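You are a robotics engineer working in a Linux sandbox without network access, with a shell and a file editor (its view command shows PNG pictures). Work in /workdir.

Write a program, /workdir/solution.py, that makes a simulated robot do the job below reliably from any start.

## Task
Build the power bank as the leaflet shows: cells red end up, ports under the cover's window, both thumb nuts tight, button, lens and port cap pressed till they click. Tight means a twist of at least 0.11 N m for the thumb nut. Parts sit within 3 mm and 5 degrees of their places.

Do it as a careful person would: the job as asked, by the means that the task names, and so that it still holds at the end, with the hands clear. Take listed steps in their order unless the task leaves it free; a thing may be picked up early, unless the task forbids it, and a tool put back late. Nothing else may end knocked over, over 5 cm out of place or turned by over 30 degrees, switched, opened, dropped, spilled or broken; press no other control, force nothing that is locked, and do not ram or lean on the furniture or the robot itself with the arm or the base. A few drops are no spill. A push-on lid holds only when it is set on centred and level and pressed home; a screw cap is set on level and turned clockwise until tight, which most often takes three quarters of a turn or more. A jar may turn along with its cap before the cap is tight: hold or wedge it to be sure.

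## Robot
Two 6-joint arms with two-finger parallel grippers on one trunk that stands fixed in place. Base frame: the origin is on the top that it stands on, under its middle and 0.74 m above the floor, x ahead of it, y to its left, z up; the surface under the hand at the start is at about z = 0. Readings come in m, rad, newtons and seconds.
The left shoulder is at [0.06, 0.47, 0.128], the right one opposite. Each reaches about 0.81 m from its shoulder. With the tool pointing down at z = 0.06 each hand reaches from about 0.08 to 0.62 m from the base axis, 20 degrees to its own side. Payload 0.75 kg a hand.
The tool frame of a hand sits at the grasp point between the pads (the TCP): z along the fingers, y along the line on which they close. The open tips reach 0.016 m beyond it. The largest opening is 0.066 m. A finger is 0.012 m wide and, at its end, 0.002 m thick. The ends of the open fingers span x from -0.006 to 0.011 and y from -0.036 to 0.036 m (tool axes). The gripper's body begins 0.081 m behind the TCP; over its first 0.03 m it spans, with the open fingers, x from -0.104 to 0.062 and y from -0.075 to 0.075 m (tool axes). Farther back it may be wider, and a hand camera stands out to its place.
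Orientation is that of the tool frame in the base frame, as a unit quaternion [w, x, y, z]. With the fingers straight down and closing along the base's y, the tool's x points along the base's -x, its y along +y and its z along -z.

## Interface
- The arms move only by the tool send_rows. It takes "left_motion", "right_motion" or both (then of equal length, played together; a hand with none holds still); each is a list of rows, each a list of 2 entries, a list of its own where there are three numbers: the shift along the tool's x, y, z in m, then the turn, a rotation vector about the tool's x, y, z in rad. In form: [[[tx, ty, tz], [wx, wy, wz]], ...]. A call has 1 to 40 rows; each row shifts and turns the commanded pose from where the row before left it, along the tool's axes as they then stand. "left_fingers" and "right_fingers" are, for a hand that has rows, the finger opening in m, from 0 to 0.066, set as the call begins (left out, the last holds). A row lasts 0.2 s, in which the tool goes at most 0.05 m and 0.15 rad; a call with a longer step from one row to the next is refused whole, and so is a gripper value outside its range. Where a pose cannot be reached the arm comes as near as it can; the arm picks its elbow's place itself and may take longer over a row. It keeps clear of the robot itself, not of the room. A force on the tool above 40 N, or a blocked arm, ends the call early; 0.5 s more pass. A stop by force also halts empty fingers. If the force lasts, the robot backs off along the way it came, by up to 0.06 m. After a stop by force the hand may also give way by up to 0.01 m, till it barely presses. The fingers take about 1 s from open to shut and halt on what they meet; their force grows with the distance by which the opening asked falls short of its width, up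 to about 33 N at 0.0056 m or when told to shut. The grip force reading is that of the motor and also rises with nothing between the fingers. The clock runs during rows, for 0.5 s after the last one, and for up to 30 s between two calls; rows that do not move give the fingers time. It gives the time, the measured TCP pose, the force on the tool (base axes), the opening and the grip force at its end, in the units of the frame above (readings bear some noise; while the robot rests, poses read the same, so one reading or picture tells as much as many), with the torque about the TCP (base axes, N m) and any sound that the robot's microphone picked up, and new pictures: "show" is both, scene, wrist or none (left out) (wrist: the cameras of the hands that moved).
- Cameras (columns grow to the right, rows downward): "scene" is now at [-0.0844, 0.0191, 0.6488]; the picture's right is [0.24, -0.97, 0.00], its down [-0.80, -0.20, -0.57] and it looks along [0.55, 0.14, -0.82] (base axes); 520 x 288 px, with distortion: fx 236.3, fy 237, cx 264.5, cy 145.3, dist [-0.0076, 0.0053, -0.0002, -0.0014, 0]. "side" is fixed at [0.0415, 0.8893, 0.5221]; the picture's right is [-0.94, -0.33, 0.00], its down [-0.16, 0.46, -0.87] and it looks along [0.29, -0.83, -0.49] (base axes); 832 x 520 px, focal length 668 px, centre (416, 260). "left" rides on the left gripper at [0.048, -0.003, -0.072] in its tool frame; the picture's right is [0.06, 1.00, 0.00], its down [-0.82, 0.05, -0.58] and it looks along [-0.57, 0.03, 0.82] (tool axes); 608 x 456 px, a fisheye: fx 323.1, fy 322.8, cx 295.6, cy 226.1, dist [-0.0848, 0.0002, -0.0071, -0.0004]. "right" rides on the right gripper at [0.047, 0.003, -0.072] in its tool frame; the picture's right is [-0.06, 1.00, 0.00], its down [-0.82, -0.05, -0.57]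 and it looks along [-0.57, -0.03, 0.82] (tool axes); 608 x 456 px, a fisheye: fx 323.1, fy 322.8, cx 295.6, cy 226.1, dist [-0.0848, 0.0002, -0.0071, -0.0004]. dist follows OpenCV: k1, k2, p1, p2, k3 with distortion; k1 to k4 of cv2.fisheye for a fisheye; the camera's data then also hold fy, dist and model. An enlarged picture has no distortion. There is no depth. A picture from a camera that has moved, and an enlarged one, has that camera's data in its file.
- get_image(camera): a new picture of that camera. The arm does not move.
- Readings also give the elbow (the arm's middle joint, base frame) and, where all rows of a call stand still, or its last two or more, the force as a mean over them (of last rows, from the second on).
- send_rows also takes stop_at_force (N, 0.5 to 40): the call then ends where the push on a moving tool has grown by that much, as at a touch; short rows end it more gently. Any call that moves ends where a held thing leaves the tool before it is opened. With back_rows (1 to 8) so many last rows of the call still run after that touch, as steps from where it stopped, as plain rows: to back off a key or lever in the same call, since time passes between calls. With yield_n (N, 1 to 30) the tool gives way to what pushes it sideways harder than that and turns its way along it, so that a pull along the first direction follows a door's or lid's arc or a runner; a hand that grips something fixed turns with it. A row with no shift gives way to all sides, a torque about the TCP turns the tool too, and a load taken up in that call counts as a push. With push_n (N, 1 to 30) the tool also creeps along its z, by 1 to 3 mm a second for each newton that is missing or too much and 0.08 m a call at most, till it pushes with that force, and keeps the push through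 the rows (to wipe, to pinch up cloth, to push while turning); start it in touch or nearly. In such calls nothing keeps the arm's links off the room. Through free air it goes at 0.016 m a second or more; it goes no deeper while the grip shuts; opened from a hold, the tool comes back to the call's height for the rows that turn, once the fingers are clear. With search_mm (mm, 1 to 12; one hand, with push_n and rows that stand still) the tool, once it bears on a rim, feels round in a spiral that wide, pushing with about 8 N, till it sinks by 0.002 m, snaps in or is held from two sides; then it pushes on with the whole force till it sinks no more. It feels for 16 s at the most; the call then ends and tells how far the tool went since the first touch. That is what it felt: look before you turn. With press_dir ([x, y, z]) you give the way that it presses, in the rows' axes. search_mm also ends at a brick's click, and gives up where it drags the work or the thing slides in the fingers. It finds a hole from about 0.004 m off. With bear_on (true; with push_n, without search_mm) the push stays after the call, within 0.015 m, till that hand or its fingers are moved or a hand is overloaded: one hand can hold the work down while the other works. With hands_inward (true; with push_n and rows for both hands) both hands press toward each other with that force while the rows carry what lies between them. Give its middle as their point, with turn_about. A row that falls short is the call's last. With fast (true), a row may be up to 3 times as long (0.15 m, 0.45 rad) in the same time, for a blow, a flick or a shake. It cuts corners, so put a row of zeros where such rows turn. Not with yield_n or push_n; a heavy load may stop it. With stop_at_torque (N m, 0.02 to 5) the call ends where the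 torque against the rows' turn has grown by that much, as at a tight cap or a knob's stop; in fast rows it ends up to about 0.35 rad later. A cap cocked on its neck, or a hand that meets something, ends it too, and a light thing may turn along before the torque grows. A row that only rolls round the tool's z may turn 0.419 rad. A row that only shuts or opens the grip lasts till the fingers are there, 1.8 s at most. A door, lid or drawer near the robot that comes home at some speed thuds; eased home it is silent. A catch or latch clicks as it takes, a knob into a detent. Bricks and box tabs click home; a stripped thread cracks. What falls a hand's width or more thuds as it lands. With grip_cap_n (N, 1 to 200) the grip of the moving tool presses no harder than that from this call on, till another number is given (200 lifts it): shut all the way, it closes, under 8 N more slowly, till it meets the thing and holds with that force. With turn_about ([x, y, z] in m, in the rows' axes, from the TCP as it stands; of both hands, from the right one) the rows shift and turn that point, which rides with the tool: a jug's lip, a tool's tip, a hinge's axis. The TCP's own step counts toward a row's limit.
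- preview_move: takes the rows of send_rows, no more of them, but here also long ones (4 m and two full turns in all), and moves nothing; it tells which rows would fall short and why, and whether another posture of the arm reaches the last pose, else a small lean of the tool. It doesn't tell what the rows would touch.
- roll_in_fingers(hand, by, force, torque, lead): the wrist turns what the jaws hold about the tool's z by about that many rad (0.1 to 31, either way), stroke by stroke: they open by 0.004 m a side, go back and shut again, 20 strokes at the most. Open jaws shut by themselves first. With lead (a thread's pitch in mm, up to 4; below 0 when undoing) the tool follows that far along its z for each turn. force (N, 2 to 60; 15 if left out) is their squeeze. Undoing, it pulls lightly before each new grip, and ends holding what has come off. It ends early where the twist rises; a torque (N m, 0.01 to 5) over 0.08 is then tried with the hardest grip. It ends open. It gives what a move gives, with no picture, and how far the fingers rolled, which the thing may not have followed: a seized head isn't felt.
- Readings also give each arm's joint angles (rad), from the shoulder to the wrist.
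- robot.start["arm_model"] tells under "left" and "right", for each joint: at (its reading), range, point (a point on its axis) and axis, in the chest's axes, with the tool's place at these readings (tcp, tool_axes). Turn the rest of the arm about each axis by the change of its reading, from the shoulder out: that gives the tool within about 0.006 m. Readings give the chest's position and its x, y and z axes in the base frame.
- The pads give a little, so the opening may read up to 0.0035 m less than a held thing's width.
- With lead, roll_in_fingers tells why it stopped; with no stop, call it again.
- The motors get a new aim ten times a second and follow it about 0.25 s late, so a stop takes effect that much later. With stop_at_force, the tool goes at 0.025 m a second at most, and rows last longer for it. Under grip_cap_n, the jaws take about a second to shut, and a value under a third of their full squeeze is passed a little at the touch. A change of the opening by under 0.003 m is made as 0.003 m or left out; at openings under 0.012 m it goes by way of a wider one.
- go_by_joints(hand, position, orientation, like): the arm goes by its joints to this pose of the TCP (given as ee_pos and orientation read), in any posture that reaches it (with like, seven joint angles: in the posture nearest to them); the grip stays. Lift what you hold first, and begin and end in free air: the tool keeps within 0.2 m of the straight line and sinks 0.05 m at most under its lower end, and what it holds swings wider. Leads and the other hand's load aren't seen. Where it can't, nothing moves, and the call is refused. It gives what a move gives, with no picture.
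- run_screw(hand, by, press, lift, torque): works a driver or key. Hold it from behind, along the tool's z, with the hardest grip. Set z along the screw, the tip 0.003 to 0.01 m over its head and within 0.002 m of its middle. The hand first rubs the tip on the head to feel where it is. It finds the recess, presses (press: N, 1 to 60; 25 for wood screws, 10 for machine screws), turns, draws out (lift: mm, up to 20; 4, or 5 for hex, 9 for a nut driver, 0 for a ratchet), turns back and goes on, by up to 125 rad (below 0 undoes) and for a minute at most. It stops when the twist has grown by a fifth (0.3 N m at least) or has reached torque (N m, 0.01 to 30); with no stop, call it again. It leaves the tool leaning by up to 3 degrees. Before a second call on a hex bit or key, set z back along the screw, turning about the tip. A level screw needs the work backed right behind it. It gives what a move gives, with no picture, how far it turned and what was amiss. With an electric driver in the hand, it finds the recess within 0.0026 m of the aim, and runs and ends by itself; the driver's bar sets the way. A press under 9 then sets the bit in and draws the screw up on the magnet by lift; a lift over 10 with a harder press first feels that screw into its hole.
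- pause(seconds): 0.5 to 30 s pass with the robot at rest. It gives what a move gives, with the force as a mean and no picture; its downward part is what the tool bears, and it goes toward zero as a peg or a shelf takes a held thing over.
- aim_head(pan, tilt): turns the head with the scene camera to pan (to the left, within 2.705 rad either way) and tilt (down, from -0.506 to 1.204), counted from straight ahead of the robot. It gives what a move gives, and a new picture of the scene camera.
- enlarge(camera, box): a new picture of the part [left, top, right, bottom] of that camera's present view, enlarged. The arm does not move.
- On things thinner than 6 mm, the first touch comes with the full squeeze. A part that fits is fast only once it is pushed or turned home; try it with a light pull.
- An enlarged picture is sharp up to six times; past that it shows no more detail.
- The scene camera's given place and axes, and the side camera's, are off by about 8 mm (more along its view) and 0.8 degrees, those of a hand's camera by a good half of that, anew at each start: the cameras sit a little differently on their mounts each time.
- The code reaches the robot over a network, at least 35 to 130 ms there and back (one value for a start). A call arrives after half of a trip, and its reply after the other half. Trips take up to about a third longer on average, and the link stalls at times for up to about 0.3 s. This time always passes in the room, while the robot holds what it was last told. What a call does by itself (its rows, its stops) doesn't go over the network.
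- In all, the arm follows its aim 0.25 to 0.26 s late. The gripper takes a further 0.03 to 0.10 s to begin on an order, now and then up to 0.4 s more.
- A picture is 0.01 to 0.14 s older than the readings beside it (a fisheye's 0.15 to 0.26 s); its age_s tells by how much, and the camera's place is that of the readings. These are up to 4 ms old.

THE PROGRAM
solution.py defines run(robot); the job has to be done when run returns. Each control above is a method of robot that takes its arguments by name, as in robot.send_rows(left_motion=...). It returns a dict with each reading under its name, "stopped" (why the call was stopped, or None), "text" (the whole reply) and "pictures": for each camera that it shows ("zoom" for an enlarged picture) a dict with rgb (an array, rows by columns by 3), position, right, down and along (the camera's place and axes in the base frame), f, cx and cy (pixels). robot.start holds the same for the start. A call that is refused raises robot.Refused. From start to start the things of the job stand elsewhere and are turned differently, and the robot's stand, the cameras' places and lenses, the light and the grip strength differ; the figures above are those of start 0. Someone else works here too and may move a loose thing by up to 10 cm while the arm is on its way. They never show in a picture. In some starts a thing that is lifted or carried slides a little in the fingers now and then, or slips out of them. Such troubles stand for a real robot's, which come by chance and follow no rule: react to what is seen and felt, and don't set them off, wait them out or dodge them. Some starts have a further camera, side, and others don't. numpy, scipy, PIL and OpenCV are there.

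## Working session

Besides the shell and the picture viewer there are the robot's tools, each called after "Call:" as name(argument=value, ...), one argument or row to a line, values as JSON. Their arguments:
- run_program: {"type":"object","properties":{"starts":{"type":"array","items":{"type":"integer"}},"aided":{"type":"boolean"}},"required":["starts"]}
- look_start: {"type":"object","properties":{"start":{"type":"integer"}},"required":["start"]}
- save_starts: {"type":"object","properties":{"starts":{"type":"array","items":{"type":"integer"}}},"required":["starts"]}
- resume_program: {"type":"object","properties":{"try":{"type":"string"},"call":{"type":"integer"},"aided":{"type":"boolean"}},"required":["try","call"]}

Start 0 reads:
clock: 0.0
left_ee_pos: [0.3269, 0.2625, 0.267]
left_orientation: [-0.003, 0.0, 1.0, 0.004]
left_ft_force: [-0.3, 0.3, 0.3]
left_ft_torque: [0.0, -0.02, 0.02]
left_grip_width: 0.0661
left_grasp_force: 0.0
left_joint angles: [0.661, -0.058, 0.0, 1.51, -0.002, 1.7, 0.661]
left_elbow: [0.0929, 0.444, 0.4312]
right_ee_pos: [0.3536, -0.0304, 0.2186]
right_orientation: [-0.003, -0.001, 1.0, -0.006]
right_ft_force: [1.2, 1.3, 0.5]
right_ft_torque: [-0.11, 0.08, -0.01]
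right_grip_width: 0.0661
right_grasp_force: 0.2
right_joint angles: [0.983, 0.846, 0.0, 0.253, 0.0, 2.056, 0.979]
right_elbow: [0.2069, -0.25, 0.282]
chest position: [0.0002, -0.0, 0.1282]
chest axes: [[1.0, 0.0, 0.0], [0.0, 1.0, 0.0], [0.0, 0.0, 1.0]]
head pan, tilt: [0.248, 0.962]
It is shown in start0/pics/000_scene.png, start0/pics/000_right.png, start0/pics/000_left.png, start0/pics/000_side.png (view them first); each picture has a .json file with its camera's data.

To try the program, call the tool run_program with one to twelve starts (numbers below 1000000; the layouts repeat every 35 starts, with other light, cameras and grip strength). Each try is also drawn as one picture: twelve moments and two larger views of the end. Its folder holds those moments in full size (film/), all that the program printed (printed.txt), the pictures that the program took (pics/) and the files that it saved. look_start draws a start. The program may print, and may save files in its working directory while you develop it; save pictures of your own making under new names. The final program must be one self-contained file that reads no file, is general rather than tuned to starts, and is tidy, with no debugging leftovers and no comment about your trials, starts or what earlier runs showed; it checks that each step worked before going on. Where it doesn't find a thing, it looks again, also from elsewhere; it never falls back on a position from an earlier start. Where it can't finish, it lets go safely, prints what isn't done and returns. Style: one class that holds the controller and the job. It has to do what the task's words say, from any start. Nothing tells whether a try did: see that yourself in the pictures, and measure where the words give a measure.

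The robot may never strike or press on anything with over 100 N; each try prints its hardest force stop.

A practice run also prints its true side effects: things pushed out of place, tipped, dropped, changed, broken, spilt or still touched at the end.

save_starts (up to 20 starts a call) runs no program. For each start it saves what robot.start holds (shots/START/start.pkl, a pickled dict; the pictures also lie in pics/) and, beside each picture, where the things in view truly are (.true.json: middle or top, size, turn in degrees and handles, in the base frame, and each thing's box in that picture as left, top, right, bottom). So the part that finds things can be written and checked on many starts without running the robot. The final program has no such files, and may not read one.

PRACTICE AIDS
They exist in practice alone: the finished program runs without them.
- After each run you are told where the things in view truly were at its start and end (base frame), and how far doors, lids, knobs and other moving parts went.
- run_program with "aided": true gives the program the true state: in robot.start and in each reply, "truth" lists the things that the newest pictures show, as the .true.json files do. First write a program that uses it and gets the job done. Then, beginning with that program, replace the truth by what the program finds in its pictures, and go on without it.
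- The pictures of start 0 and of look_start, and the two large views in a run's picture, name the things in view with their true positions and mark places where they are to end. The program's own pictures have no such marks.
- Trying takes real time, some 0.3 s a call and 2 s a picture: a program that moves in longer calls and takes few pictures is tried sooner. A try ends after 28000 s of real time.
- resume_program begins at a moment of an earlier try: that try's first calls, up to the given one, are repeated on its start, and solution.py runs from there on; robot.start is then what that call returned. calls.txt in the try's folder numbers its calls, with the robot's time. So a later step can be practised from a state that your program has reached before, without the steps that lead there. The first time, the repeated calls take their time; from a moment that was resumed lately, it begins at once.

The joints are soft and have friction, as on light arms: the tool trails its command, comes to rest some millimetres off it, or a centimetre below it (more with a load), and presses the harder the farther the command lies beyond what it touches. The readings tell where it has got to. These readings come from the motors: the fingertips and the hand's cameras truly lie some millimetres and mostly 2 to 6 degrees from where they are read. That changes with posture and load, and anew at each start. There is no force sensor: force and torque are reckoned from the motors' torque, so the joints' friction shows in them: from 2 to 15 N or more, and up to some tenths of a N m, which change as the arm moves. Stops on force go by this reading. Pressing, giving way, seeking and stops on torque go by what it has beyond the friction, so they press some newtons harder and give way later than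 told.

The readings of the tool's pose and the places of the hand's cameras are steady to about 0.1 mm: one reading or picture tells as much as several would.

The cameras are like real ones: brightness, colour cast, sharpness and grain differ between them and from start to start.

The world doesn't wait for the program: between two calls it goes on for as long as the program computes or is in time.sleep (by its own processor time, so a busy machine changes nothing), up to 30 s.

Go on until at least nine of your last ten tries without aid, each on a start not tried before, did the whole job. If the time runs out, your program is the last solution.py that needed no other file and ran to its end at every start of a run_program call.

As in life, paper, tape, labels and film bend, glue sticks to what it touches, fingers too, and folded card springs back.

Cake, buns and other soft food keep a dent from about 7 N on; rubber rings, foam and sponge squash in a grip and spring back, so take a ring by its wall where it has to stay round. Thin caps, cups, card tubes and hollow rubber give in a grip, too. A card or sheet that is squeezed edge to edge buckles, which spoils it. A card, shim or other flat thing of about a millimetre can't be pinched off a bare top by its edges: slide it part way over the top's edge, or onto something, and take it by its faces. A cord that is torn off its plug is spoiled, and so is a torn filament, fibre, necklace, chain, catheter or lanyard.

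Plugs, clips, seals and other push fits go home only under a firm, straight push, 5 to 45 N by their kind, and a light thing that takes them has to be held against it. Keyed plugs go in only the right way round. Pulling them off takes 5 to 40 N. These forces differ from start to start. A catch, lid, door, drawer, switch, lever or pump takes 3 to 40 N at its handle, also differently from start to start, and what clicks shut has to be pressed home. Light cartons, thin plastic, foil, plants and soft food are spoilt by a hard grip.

```bash
cd /workdir; ls -laR . | head -50; cat start0/pics/*.json; nproc; free -g
```

```text
.:
total 16
drwxr-xr-x  4 agent agent 4096 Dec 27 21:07 .
drwxr-xr-x 22 root  root  4096 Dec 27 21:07 ..
drwxr-xr-x  2 agent agent 4096 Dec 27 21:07 pics
drwxr-xr-x  3 agent agent 4096 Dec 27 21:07 start0

./pics:
total 8
drwxr-xr-x 2 agent agent 4096 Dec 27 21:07 .
drwxr-xr-x 4 agent agent 4096 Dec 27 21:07 ..

./start0:
total 12
drwxr-xr-x 3 agent agent 4096 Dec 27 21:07 .
drwxr-xr-x 4 agent agent 4096 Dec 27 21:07 ..
drwxr-xr-x 2 agent agent 4096 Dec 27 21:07 pics

./start0/pics:
total 1588
drwxr-xr-x 2 agent agent   4096 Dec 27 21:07 .
drwxr-xr-x 3 agent agent   4096 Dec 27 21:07 ..
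-rw-r--r-- 1 agent agent    275 Jan  1  1970 000_left.json
-rw-r--r-- 1 agent agent 343559 Jan  1  1970 000_left.png
-rw-r--r-- 1 agent agent    279 Jan  1  1970 000_right.json
-rw-r--r-- 1 agent agent 359849 Jan  1  1970 000_right.png
-rw-r--r-- 1 agent agent    277 Jan  1  1970 000_scene.json
-rw-r--r-- 1 agent agent 213232 Jan  1  1970 000_scene.png
-rw-r--r-- 1 agent agent    197 Jan  1  1970 000_side.json
-rw-r--r-- 1 agent agent 677628 Jan  1  1970 000_side.png
{"position": [0.2786, 0.2588, 0.3387], "right": [-0.0603, 0.9982, 0.0065], "down": [0.8202, 0.0459, 0.5704], "along": [0.569, 0.0397, -0.8213], "f": 323.1, "cx": 295.6, "cy": 226.1, "fy": 322.8, "dist": [-0.0848, 0.0002, -0.0071, -0.0004], "model": "fisheye", "age_s": 0.219}{"position": [0.3058, -0.0254, 0.2901], "right": [0.0577, 0.9982, -0.0138], "down": [0.8211, -0.0396, 0.5694], "along": [0.5679, -0.0441, -0.8219], "f": 323.1, "cx": 295.6, "cy": 226.1, "fy": 322.8, "dist": [-0.0848, 0.0002, -0.0071, -0.0004], "model": "fisheye", "age_s": 0.201}{"position": [-0.0844, 0.0191, 0.6488], "right": [0.245, -0.9695, 0.0], "down": [-0.7954, -0.201, -0.5718], "along": [0.5543, 0.1401, -0.8204], "f": 236.3, "cx": 264.5, "cy": 145.3, "fy": 237.0, "dist": [-0.0076, 0.0053, -0.0002, -0.0014, 0], "model": "radial", "age_s": 0.035}{"position": [0.0415, 0.8893, 0.5221], "right": [-0.9449, -0.3274, 0.0], "down": [-0.159, 0.4588, -0.8742], "along": [0.2862, -0.826, -0.4856], "f": 668.5, "cx": 416.0, "cy": 260.0, "age_s": 0.117}2
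               total        used        free      shared  buff/cache   available
Mem:               3           0           3           0           0           3
Swap:              0           0           0
```

View /workdir/start0/pics/000_scene.png

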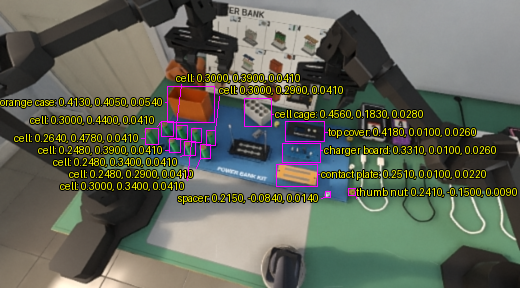

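View /workdir/start0/pics/000_right.png

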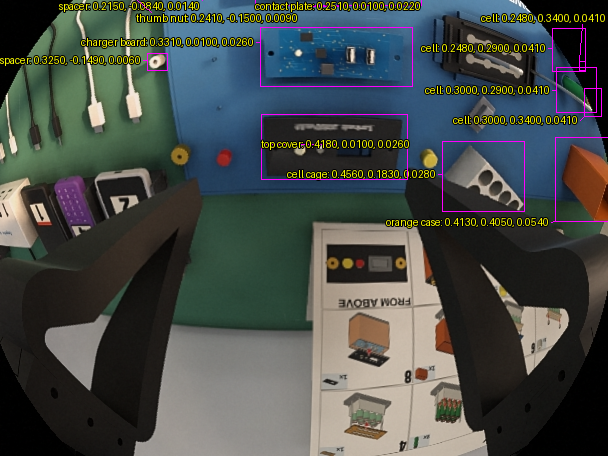

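View /workdir/start0/pics/000_left.png

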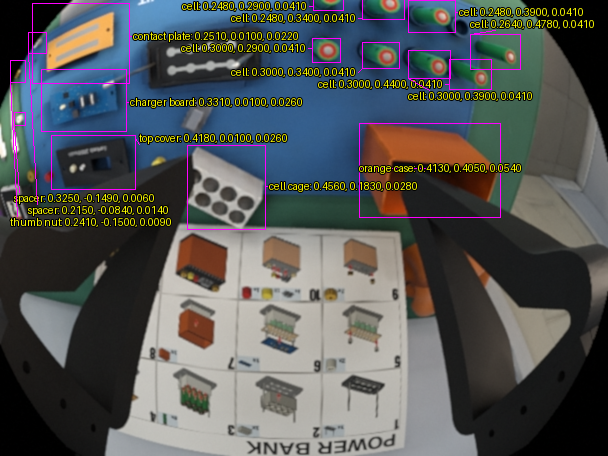

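View /workdir/start0/pics/000_side.png

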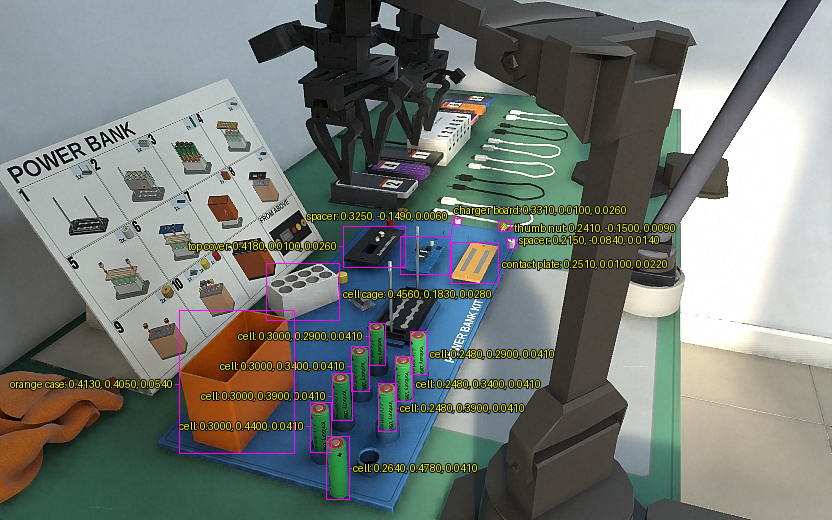

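Call:
save_starts(
  starts=[0,1,2,3,4,5,6,7,8,9,10,11,12,13,14,15,16,17,18,19],
)

```text
shots/0: start.pkl, pics/000_scene.true.json, pics/000_right.true.json, pics/000_left.true.json, pics/000_side.true.json
shots/1: start.pkl, pics/000_scene.true.json, pics/000_right.true.json, pics/000_left.true.json, pics/000_side.true.json
shots/2: start.pkl, pics/000_scene.true.json, pics/000_right.true.json, pics/000_left.true.json, pics/000_side.true.json
shots/3: start.pkl, pics/000_scene.true.json, pics/000_right.true.json, pics/000_left.true.json, pics/000_side.true.json
shots/4: start.pkl, pics/000_scene.true.json, pics/000_right.true.json, pics/000_left.true.json, pics/000_side.true.json
shots/5: start.pkl, pics/000_scene.true.json, pics/000_right.true.json, pics/000_left.true.json, pics/000_side.true.json
shots/6: start.pkl, pics/000_scene.true.json, pics/000_right.true.json, pics/000_left.true.json, pics/000_side.true.json
shots/7: start.pkl, pics/000_scene.true.json, pics/000_right.true.json, pics/000_left.true.json, pics/000_side.true.json
shots/8: start.pkl, pics/000_scene.true.json, pics/000_right.true.json, pics/000_left.true.json, pics/000_side.true.json
shots/9: start.pkl, pics/000_scene.true.json, pics/000_right.true.json, pics/000_left.true.json, pics/000_side.true.json
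shots/10: start.pkl, pics/000_scene.true.json, pics/000_right.true.json, pics/000_left.true.json, pics/000_side.true.json
shots/11: start.pkl, pics/000_scene.true.json, pics/000_right.true.json, pics/000_left.true.json, pics/000_side.true.json
shots/12: start.pkl, pics/000_scene.true.json, pics/000_right.true.json, pics/000_left.true.json, pics/000_side.true.json
shots/13: start.pkl, pics/000_scene.true.json, pics/000_right.true.json, pics/000_left.true.json, pics/000_side.true.json
shots/14: start.pkl, pics/000_scene.true.json, pics/000_right.true.json, pics/000_left.true.json, pics/000_side.true.json
shots/15: start.pkl, pics/000_scene.true.json, pics/000_right.true.json, pics/000_left.true.json, pics/000_side.true.json
shots/16: start.pkl, pics/000_scene.true.json, pics/000_right.true.json, pics/000_left.true.json, pics/000_side.true.json
shots/17: start.pkl, pics/000_scene.true.json, pics/000_right.true.json, pics/000_left.true.json, pics/000_side.true.json
shots/18: start.pkl, pics/000_scene.true.json, pics/000_right.true.json, pics/000_left.true.json, pics/000_side.true.json
shots/19: start.pkl, pics/000_scene.true.json, pics/000_right.true.json, pics/000_left.true.json, pics/000_side.true.json
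```

Call:
save_starts(
  starts=[20,21,22,23,24,25,26,27,28,29,30,31,32,33,34],
)

```text
shots/20: start.pkl, pics/000_scene.true.json, pics/000_right.true.json, pics/000_left.true.json, pics/000_side.true.json
shots/21: start.pkl, pics/000_scene.true.json, pics/000_right.true.json, pics/000_left.true.json, pics/000_side.true.json
shots/22: start.pkl, pics/000_scene.true.json, pics/000_right.true.json, pics/000_left.true.json, pics/000_side.true.json
shots/23: start.pkl, pics/000_scene.true.json, pics/000_right.true.json, pics/000_left.true.json, pics/000_side.true.json
shots/24: start.pkl, pics/000_scene.true.json, pics/000_right.true.json, pics/000_left.true.json, pics/000_side.true.json
shots/25: start.pkl, pics/000_scene.true.json, pics/000_right.true.json, pics/000_left.true.json, pics/000_side.true.json
shots/26: start.pkl, pics/000_scene.true.json, pics/000_right.true.json, pics/000_left.true.json, pics/000_side.true.json
shots/27: start.pkl, pics/000_scene.true.json, pics/000_right.true.json, pics/000_left.true.json, pics/000_side.true.json
shots/28: start.pkl, pics/000_scene.true.json, pics/000_right.true.json, pics/000_left.true.json, pics/000_side.true.json
shots/29: start.pkl, pics/000_scene.true.json, pics/000_right.true.json, pics/000_left.true.json, pics/000_side.true.json
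shots/30: start.pkl, pics/000_scene.true.json, pics/000_right.true.json, pics/000_left.true.json, pics/000_side.true.json
shots/31: start.pkl, pics/000_scene.true.json, pics/000_right.true.json, pics/000_left.true.json, pics/000_side.true.json
shots/32: start.pkl, pics/000_scene.true.json, pics/000_right.true.json, pics/000_left.true.json, pics/000_side.true.json
shots/33: start.pkl, pics/000_scene.true.json, pics/000_right.true.json, pics/000_left.true.json, pics/000_side.true.json
shots/34: start.pkl, pics/000_scene.true.json, pics/000_right.true.json, pics/000_left.true.json, pics/000_side.true.json
```

```bash
cd /workdir; ls shots/0 shots/0/pics; for f in shots/0/pics/*.true.json; do echo $f; cat $f; echo; done; python3 -c "
import pickle
d=pickle.load(open('shots/0/start.pkl','rb'))
for k,v in d.items():
    if k!='pictures': print(k,':',v)
for k,v in d['pictures'].items():
    print(k,{a:b for a,b in v.items() if a!='rgb'})
"; python3 -V; pip list 2>/dev/null
```

```text
shots/0:
pics
start.pkl

shots/0/pics:
000_left.json
000_left.png
000_left.true.json
000_right.json
000_right.png
000_right.true.json
000_scene.json
000_scene.png
000_scene.true.json
000_side.json
000_side.png
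000_side.true.json
shots/0/pics/000_left.true.json
{"time_s": 0.0, "things": [{"name": "cell cage", "centre": [0.456, 0.183, 0.028], "size": [0.088, 0.046, 0.04], "yaw": -122.0, "tilt": 0, "foot_top_z": [0.008, 0.048], "box": [187, 145, 265, 229]}, {"name": "cell", "centre": [0.264, 0.478, 0.041], "size": [0.018, 0.018, 0.065], "yaw": 172.0, "tilt": 0, "foot_top_z": [0.008, 0.073], "box": [470, 34, 520, 69]}, {"name": "cell", "centre": [0.248, 0.39, 0.041], "size": [0.018, 0.018, 0.065], "yaw": -90.0, "tilt": 0, "foot_top_z": [0.008, 0.073], "box": [408, 0, 455, 32]}, {"name": "cell", "centre": [0.248, 0.34, 0.041], "size": [0.018, 0.018, 0.065], "yaw": -90.0, "tilt": 0, "foot_top_z": [0.008, 0.073], "box": [362, -9, 404, 19]}, {"name": "cell", "centre": [0.248, 0.29, 0.041], "size": [0.018, 0.018, 0.065], "yaw": -90.0, "tilt": 0, "foot_top_z": [0.008, 0.073], "box": [313, -15, 343, 10]}, {"name": "cell", "centre": [0.3, 0.44, 0.041], "size": [0.018, 0.018, 0.065], "yaw": -90.0, "tilt": 0, "foot_top_z": [0.008, 0.073], "box": [449, 59, 491, 89]}, {"name": "cell", "centre": [0.3, 0.39, 0.041], "size": [0.018, 0.018, 0.065], "yaw": -90.0, "tilt": 0, "foot_top_z": [0.008, 0.073], "box": [408, 50, 450, 78]}, {"name": "cell", "centre": [0.3, 0.34, 0.041], "size": [0.018, 0.018, 0.065], "yaw": -90.0, "tilt": 0, "foot_top_z": [0.008, 0.073], "box": [362, 42, 399, 68]}, {"name": "cell", "centre": [0.3, 0.29, 0.041], "size": [0.018, 0.018, 0.065], "yaw": -90.0, "tilt": 0, "foot_top_z": [0.008, 0.073], "box": [312, 38, 340, 62]}, {"name": "contact plate", "centre": [0.251, 0.01, 0.022], "size": [0.114, 0.044, 0.004], "yaw": -90.0, "tilt": 0, "foot_top_z": [0.02, 0.024], "box": [32, 3, 129, 83]}, {"name": "spacer", "centre": [0.325, -0.149, 0.006], "size": [0.012, 0.012, 0.012], "yaw":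 -97.0, "tilt": 0, "foot_top_z": [0.0, 0.012], "box": [14, 112, 25, 125]}, {"name": "spacer", "centre": [0.215, -0.084, 0.014], "size": [0.012, 0.012, 0.012], "yaw": 175.0, "tilt": 0, "foot_top_z": [0.008, 0.02], "box": [28, 32, 46, 53]}, {"name": "charger board", "centre": [0.331, 0.01, 0.026], "size": [0.114, 0.044, 0.012], "yaw": -90.0, "tilt": 0, "foot_top_z": [0.02, 0.032], "box": [41, 69, 126, 131]}, {"name": "orange case", "centre": [0.413, 0.405, 0.054], "size": [0.122, 0.058, 0.092], "yaw": -90.0, "tilt": 0, "foot_top_z": [0.008, 0.1], "box": [359, 123, 500, 217]}, {"name": "top cover", "centre": [0.418, 0.01, 0.026], "size": [0.122, 0.058, 0.011], "yaw": -90.0, "tilt": 0, "foot_top_z": [0.02, 0.031], "box": [51, 135, 135, 189]}, {"name": "thumb nut", "centre": [0.241, -0.15, 0.009], "size": [0.018, 0.018, 0.013], "yaw": -64.0, "tilt": 42, "foot_top_z": [-0.004, 0.021], "box": [10, 60, 25, 82]}]}
shots/0/pics/000_right.true.json
{"time_s": 0.0, "things": [{"name": "cell cage", "centre": [0.456, 0.183, 0.028], "size": [0.088, 0.046, 0.04], "yaw": -122.0, "tilt": 0, "foot_top_z": [0.008, 0.048], "box": [442, 141, 524, 211]}, {"name": "cell", "centre": [0.264, 0.478, 0.041], "size": [0.018, 0.018, 0.065], "yaw": 172.0, "tilt": 0, "foot_top_z": [0.008, 0.073]}, {"name": "cell", "centre": [0.248, 0.39, 0.041], "size": [0.018, 0.018, 0.065], "yaw": -90.0, "tilt": 0, "foot_top_z": [0.008, 0.073]}, {"name": "cell", "centre": [0.248, 0.34, 0.041], "size": [0.018, 0.018, 0.065], "yaw": -90.0, "tilt": 0, "foot_top_z": [0.008, 0.073], "box": [579, 61, 585, 70]}, {"name": "cell", "centre": [0.248, 0.29, 0.041], "size": [0.018, 0.018, 0.065], "yaw": -90.0, "tilt": 0, "foot_top_z": [0.008, 0.073], "box": [552, 28, 585, 71]}, {"name": "cell", "centre": [0.3, 0.44, 0.041], "size":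 [0.018, 0.018, 0.065], "yaw": -90.0, "tilt": 0, "foot_top_z": [0.008, 0.073]}, {"name": "cell", "centre": [0.3, 0.39, 0.041], "size": [0.018, 0.018, 0.065], "yaw": -90.0, "tilt": 0, "foot_top_z": [0.008, 0.073]}, {"name": "cell", "centre": [0.3, 0.34, 0.041], "size": [0.018, 0.018, 0.065], "yaw": -90.0, "tilt": 0, "foot_top_z": [0.008, 0.073], "box": [584, 88, 601, 116]}, {"name": "cell", "centre": [0.3, 0.29, 0.041], "size": [0.018, 0.018, 0.065], "yaw": -90.0, "tilt": 0, "foot_top_z": [0.008, 0.073], "box": [556, 67, 596, 112]}, {"name": "contact plate", "centre": [0.251, 0.01, 0.022], "size": [0.114, 0.044, 0.004], "yaw": -90.0, "tilt": 0, "foot_top_z": [0.02, 0.024], "box": [255, -52, 421, 5]}, {"name": "spacer", "centre": [0.325, -0.149, 0.006], "size": [0.012, 0.012, 0.012], "yaw": -97.0, "tilt": 0, "foot_top_z": [0.0, 0.012], "box": [147, 53, 167, 70]}, {"name": "spacer", "centre": [0.215, -0.084, 0.014], "size": [0.012, 0.012, 0.012], "yaw": 175.0, "tilt": 0, "foot_top_z": [0.008, 0.02], "box": [206, -61, 230, -45]}, {"name": "charger board", "centre": [0.331, 0.01, 0.026], "size": [0.114, 0.044, 0.012], "yaw": -90.0, "tilt": 0, "foot_top_z": [0.02, 0.032], "box": [260, 27, 412, 86]}, {"name": "orange case", "centre": [0.413, 0.405, 0.054], "size": [0.122, 0.058, 0.092], "yaw": -90.0, "tilt": 0, "foot_top_z": [0.008, 0.1], "box": [555, 137, 616, 221]}, {"name": "top cover", "centre": [0.418, 0.01, 0.026], "size": [0.122, 0.058, 0.011], "yaw": -90.0, "tilt": 0, "foot_top_z": [0.02, 0.031], "box": [261, 114, 407, 179]}, {"name": "thumb nut", "centre": [0.241, -0.15, 0.009], "size": [0.018, 0.018, 0.013], "yaw": -64.0, "tilt": 42, "foot_top_z": [-0.004, 0.021], "box": [136, -28, 166, -1]}]}
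shots/0/pics/000_scene.true.json
{"time_s": 0.0, "things": [{"name": "cell cage", "centre": [0.456, 0.183, 0.028], "size": [0.088, 0.046, 0.04], "yaw": -122.0, "tilt": 0, "foot_top_z": [0.008, 0.048], "box": [244, 98, 271, 126]}, {"name": "cell", "centre": [0.264, 0.478, 0.041], "size": [0.018, 0.018, 0.065], "yaw": 172.0, "tilt": 0, "foot_top_z": [0.008, 0.073], "box": [145, 128, 158, 144]}, {"name": "cell", "centre": [0.248, 0.39, 0.041], "size": [0.018, 0.018, 0.065], "yaw": -90.0, "tilt": 0, "foot_top_z": [0.008, 0.073], "box": [169, 138, 180, 152]}, {"name": "cell", "centre": [0.248, 0.34, 0.041], "size": [0.018, 0.018, 0.065], "yaw": -90.0, "tilt": 0, "foot_top_z": [0.008, 0.073], "box": [184, 141, 195, 155]}, {"name": "cell", "centre": [0.248, 0.29, 0.041], "size": [0.018, 0.018, 0.065], "yaw": -90.0, "tilt": 0, "foot_top_z": [0.008, 0.073], "box": [200, 144, 210, 158]}, {"name": "cell", "centre": [0.3, 0.44, 0.041], "size": [0.018, 0.018, 0.065], "yaw": -90.0, "tilt": 0, "foot_top_z": [0.008, 0.073], "box": [161, 121, 173, 136]}, {"name": "cell", "centre": [0.3, 0.39, 0.041], "size": [0.018, 0.018, 0.065], "yaw": -90.0, "tilt": 0, "foot_top_z": [0.008, 0.073], "box": [176, 125, 187, 139]}, {"name": "cell", "centre": [0.3, 0.34, 0.041], "size": [0.018, 0.018, 0.065], "yaw": -90.0, "tilt": 0, "foot_top_z": [0.008, 0.073], "box": [191, 128, 201, 142]}, {"name": "cell", "centre": [0.3, 0.29, 0.041], "size": [0.018, 0.018, 0.065], "yaw": -90.0, "tilt": 0, "foot_top_z": [0.008, 0.073], "box": [206, 130, 215, 145]}, {"name": "contact plate", "centre": [0.251, 0.01, 0.022], "size": [0.114, 0.044, 0.004], "yaw": -90.0, "tilt": 0, "foot_top_z": [0.02, 0.024], "box": [276, 164, 317, 186]}, {"name": "spacer", "centre": [0.325, -0.149, 0.006], "size": [0.012, 0.012, 0.012], "yaw":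 -97.0, "tilt": 0, "foot_top_z": [0.0, 0.012]}, {"name": "spacer", "centre": [0.215, -0.084, 0.014], "size": [0.012, 0.012, 0.012], "yaw": 175.0, "tilt": 0, "foot_top_z": [0.008, 0.02], "box": [325, 191, 330, 197]}, {"name": "charger board", "centre": [0.331, 0.01, 0.026], "size": [0.114, 0.044, 0.012], "yaw": -90.0, "tilt": 0, "foot_top_z": [0.02, 0.032], "box": [282, 143, 320, 162]}, {"name": "orange case", "centre": [0.413, 0.405, 0.054], "size": [0.122, 0.058, 0.092], "yaw": -90.0, "tilt": 0, "foot_top_z": [0.008, 0.1], "box": [167, 86, 214, 122]}, {"name": "top cover", "centre": [0.418, 0.01, 0.026], "size": [0.122, 0.058, 0.011], "yaw": -90.0, "tilt": 0, "foot_top_z": [0.02, 0.031], "box": [285, 121, 324, 141]}, {"name": "thumb nut", "centre": [0.241, -0.15, 0.009], "size": [0.018, 0.018, 0.013], "yaw": -64.0, "tilt": 42, "foot_top_z": [-0.004, 0.021], "box": [348, 188, 355, 195]}]}
shots/0/pics/000_side.true.json
{"time_s": 0.0, "things": [{"name": "cell cage", "centre": [0.456, 0.183, 0.028], "size": [0.088, 0.046, 0.04], "yaw": -122.0, "tilt": 0, "foot_top_z": [0.008, 0.048], "box": [266, 263, 339, 320]}, {"name": "cell", "centre": [0.264, 0.478, 0.041], "size": [0.018, 0.018, 0.065], "yaw": 172.0, "tilt": 0, "foot_top_z": [0.008, 0.073], "box": [326, 436, 349, 499]}, {"name": "cell", "centre": [0.248, 0.39, 0.041], "size": [0.018, 0.018, 0.065], "yaw": -90.0, "tilt": 0, "foot_top_z": [0.008, 0.073], "box": [378, 383, 396, 431]}, {"name": "cell", "centre": [0.248, 0.34, 0.041], "size": [0.018, 0.018, 0.065], "yaw": -90.0, "tilt": 0, "foot_top_z": [0.008, 0.073], "box": [395, 356, 412, 401]}, {"name": "cell", "centre": [0.248, 0.29, 0.041], "size": [0.018, 0.018, 0.065], "yaw": -90.0, "tilt": 0, "foot_top_z": [0.008, 0.073], "box": [410, 331, 426, 374]}, {"name":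 "cell", "centre": [0.3, 0.44, 0.041], "size": [0.018, 0.018, 0.065], "yaw": -90.0, "tilt": 0, "foot_top_z": [0.008, 0.073], "box": [310, 402, 331, 452]}, {"name": "cell", "centre": [0.3, 0.39, 0.041], "size": [0.018, 0.018, 0.065], "yaw": -90.0, "tilt": 0, "foot_top_z": [0.008, 0.073], "box": [332, 373, 352, 420]}, {"name": "cell", "centre": [0.3, 0.34, 0.041], "size": [0.018, 0.018, 0.065], "yaw": -90.0, "tilt": 0, "foot_top_z": [0.008, 0.073], "box": [351, 346, 369, 391]}, {"name": "cell", "centre": [0.3, 0.29, 0.041], "size": [0.018, 0.018, 0.065], "yaw": -90.0, "tilt": 0, "foot_top_z": [0.008, 0.073], "box": [369, 323, 385, 365]}, {"name": "contact plate", "centre": [0.251, 0.01, 0.022], "size": [0.114, 0.044, 0.004], "yaw": -90.0, "tilt": 0, "foot_top_z": [0.02, 0.024], "box": [451, 242, 498, 283]}, {"name": "spacer", "centre": [0.325, -0.149, 0.006], "size": [0.012, 0.012, 0.012], "yaw": -97.0, "tilt": 0, "foot_top_z": [0.0, 0.012], "box": [454, 218, 461, 224]}, {"name": "spacer", "centre": [0.215, -0.084, 0.014], "size": [0.012, 0.012, 0.012], "yaw": 175.0, "tilt": 0, "foot_top_z": [0.008, 0.02], "box": [507, 238, 515, 248]}, {"name": "charger board", "centre": [0.331, 0.01, 0.026], "size": [0.114, 0.044, 0.012], "yaw": -90.0, "tilt": 0, "foot_top_z": [0.02, 0.032], "box": [400, 236, 450, 274]}, {"name": "orange case", "centre": [0.413, 0.405, 0.054], "size": [0.122, 0.058, 0.092], "yaw": -90.0, "tilt": 0, "foot_top_z": [0.008, 0.1], "box": [179, 310, 294, 453]}, {"name": "top cover", "centre": [0.418, 0.01, 0.026], "size": [0.122, 0.058, 0.011], "yaw": -90.0, "tilt": 0, "foot_top_z": [0.02, 0.031], "box": [343, 226, 405, 267]}, {"name": "thumb nut", "centre": [0.241, -0.15, 0.009], "size": [0.018, 0.018, 0.013], "yaw": -64.0, "tilt": 42, "foot_top_z": [-0.004, 0.021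], "box": [498, 221, 510, 231]}]}
stopped : None
text : clock: 0.0
left_ee_pos: [0.3269, 0.2625, 0.267]
left_orientation: [-0.003, 0.0, 1.0, 0.004]
left_ft_force: [-0.3, 0.3, 0.3]
left_ft_torque: [0.0, -0.02, 0.02]
left_grip_width: 0.0661
left_grasp_force: 0.0
left_joint angles: [0.661, -0.058, 0.0, 1.51, -0.002, 1.7, 0.661]
left_elbow: [0.0929, 0.444, 0.4312]
right_ee_pos: [0.3536, -0.0304, 0.2186]
right_orientation: [-0.003, -0.001, 1.0, -0.006]
right_ft_force: [1.2, 1.3, 0.5]
right_ft_torque: [-0.11, 0.08, -0.01]
right_grip_width: 0.0661
right_grasp_force: 0.2
right_joint angles: [0.983, 0.846, 0.0, 0.253, 0.0, 2.056, 0.979]
right_elbow: [0.2069, -0.25, 0.282]
chest position: [0.0002, -0.0, 0.1282]
chest axes: [[1.0, 0.0, 0.0], [0.0, 1.0, 0.0], [0.0, 0.0, 1.0]]
head pan, tilt: [0.248, 0.962]
clock : 0.0
left_ee_pos : [0.3269, 0.2625, 0.267]
left_orientation : [-0.003, 0.0, 1.0, 0.004]
left_ft_force : [-0.3, 0.3, 0.3]
left_ft_torque : [0.0, -0.02, 0.02]
left_grip_width : 0.0661
left_grasp_force : 0.0
left_joint angles : [0.661, -0.058, 0.0, 1.51, -0.002, 1.7, 0.661]
left_elbow : [0.0929, 0.444, 0.4312]
right_ee_pos : [0.3536, -0.0304, 0.2186]
right_orientation : [-0.003, -0.001, 1.0, -0.006]
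right_ft_force : [1.2, 1.3, 0.5]
right_ft_torque : [-0.11, 0.08, -0.01]
right_grip_width : 0.0661
right_grasp_force : 0.2
right_joint angles : [0.983, 0.846, 0.0, 0.253, 0.0, 2.056, 0.979]
right_elbow : [0.2069, -0.25, 0.282]
chest position : [0.0002, -0.0, 0.1282]
chest axes : [[1.0, 0.0, 0.0], [0.0, 1.0, 0.0], [0.0, 0.0, 1.0]]
head pan, tilt : [0.248, 0.962]
arm_model : {'left': {'at': [0.662, -0.05829, 0.0, 1.50988, -0.00122, 1.70013, 0.66113], 'range': [[-3.05433, 3.05433], [-1.81514, 1.22173], [0.0, 0.0], [0.03491, 3.10669], [-3.05433, 3.05433], [-1.8326, 2.19911], [-3.05433, 3.05433]], 'point': [[0.06, 0.47, -0.048], [0.06, 0.47, 0.0], [0.06, 0.47, 0.0], [0.0931, 0.4442, 0.303], [0.2497, 0.3221, 0.3268], [0.328, 0.2611, 0.3387], [0.3273, 0.2619, 0.2339]], 'axis': [[0.0, 0.0, -1.0], [0.6147, 0.7887, 0.0], [0.0, 0.0, 0.0], [0.6147, 0.7887, 0.0], [-0.7831, 0.6104, -0.1189], [0.6146, 0.7888, 0.0013], [0.0072, -0.0072, 0.9999]], 'slides': [False, False, False, False, False, False, False], 'tcp': [0.3267, 0.2625, 0.1389], 'tool_axes': [[-1.0, 0.0, 0.0064], [0.0001, 1.0, 0.0072], [-0.0064, 0.0072, -1.0]]}, 'right': {'at': [0.98227, 0.84666, 0.0, 0.25377, 0.00035, 2.05617, 0.98], 'range': [[-3.05433, 3.05433], [-1.81514, 1.22173], [0.0, 0.0], [0.03491, 3.10669], [-3.05433, 3.05433], [-1.8326, 2.19911], [-3.05433, 3.05433]], 'point': [[0.06, -0.47, -0.048], [0.06, -0.47, 0.0], [0.06, -0.47, 0.0], [0.2067, -0.2503, 0.1542], [0.3056, -0.102, 0.2448], [0.3551, -0.0278, 0.2901], [0.3542, -0.0291, 0.1854]], 'axis': [[0.0, 0.0, 1.0], [-0.8317, 0.5552, 0.0], [0.0, 0.0, 0.0], [-0.8317, 0.5552, 0.0], [0.4949, 0.7414, 0.4532], [-0.8318, 0.555, 0.0003], [-0.0085, -0.0123, -0.9999]], 'slides': [False, False, False, False, False, False, False], 'tcp': [0.3535, -0.0303, 0.0904], 'tool_axes':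 [[-1.0, -0.0016, 0.0078], [-0.0016, 0.9999, -0.0123], [-0.0077, -0.0123, -0.9999]]}}
scene {'position': array([-0.0844,  0.0191,  0.6488]), 'right': array([ 0.245 , -0.9695,  0.    ]), 'down': array([-0.7954, -0.201 , -0.5718]), 'along': array([ 0.5543,  0.1401, -0.8204]), 'f': 236.3, 'cx': 264.5, 'cy': 145.3, 'fy': 237.0, 'dist': array([-0.0076,  0.0053, -0.0002, -0.0014,  0.    ]), 'model': 'radial', 'age_s': 0.035}
right {'position': array([ 0.3058, -0.0254,  0.2901]), 'right': array([ 0.0577,  0.9982, -0.0138]), 'down': array([ 0.8211, -0.0396,  0.5694]), 'along': array([ 0.5679, -0.0441, -0.8219]), 'f': 323.1, 'cx': 295.6, 'cy': 226.1, 'fy': 322.8, 'dist': array([-0.0848,  0.0002, -0.0071, -0.0004]), 'model': 'fisheye', 'age_s': 0.201}
left {'position': array([0.2786, 0.2588, 0.3387]), 'right': array([-0.0603,  0.9982,  0.0065]), 'down': array([0.8202, 0.0459, 0.5704]), 'along': array([ 0.569 ,  0.0397, -0.8213]), 'f': 323.1, 'cx': 295.6, 'cy': 226.1, 'fy': 322.8, 'dist': array([-0.0848,  0.0002, -0.0071, -0.0004]), 'model': 'fisheye', 'age_s': 0.219}
side {'position': array([0.0415, 0.8893, 0.5221]), 'right': array([-0.9449, -0.3274,  0.    ]), 'down': array([-0.159 ,  0.4588, -0.8742]), 'along': array([ 0.2862, -0.826 , -0.4856]), 'f': 668.5, 'cx': 416.0, 'cy': 260.0, 'age_s': 0.117}
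Python 3.13.15
```

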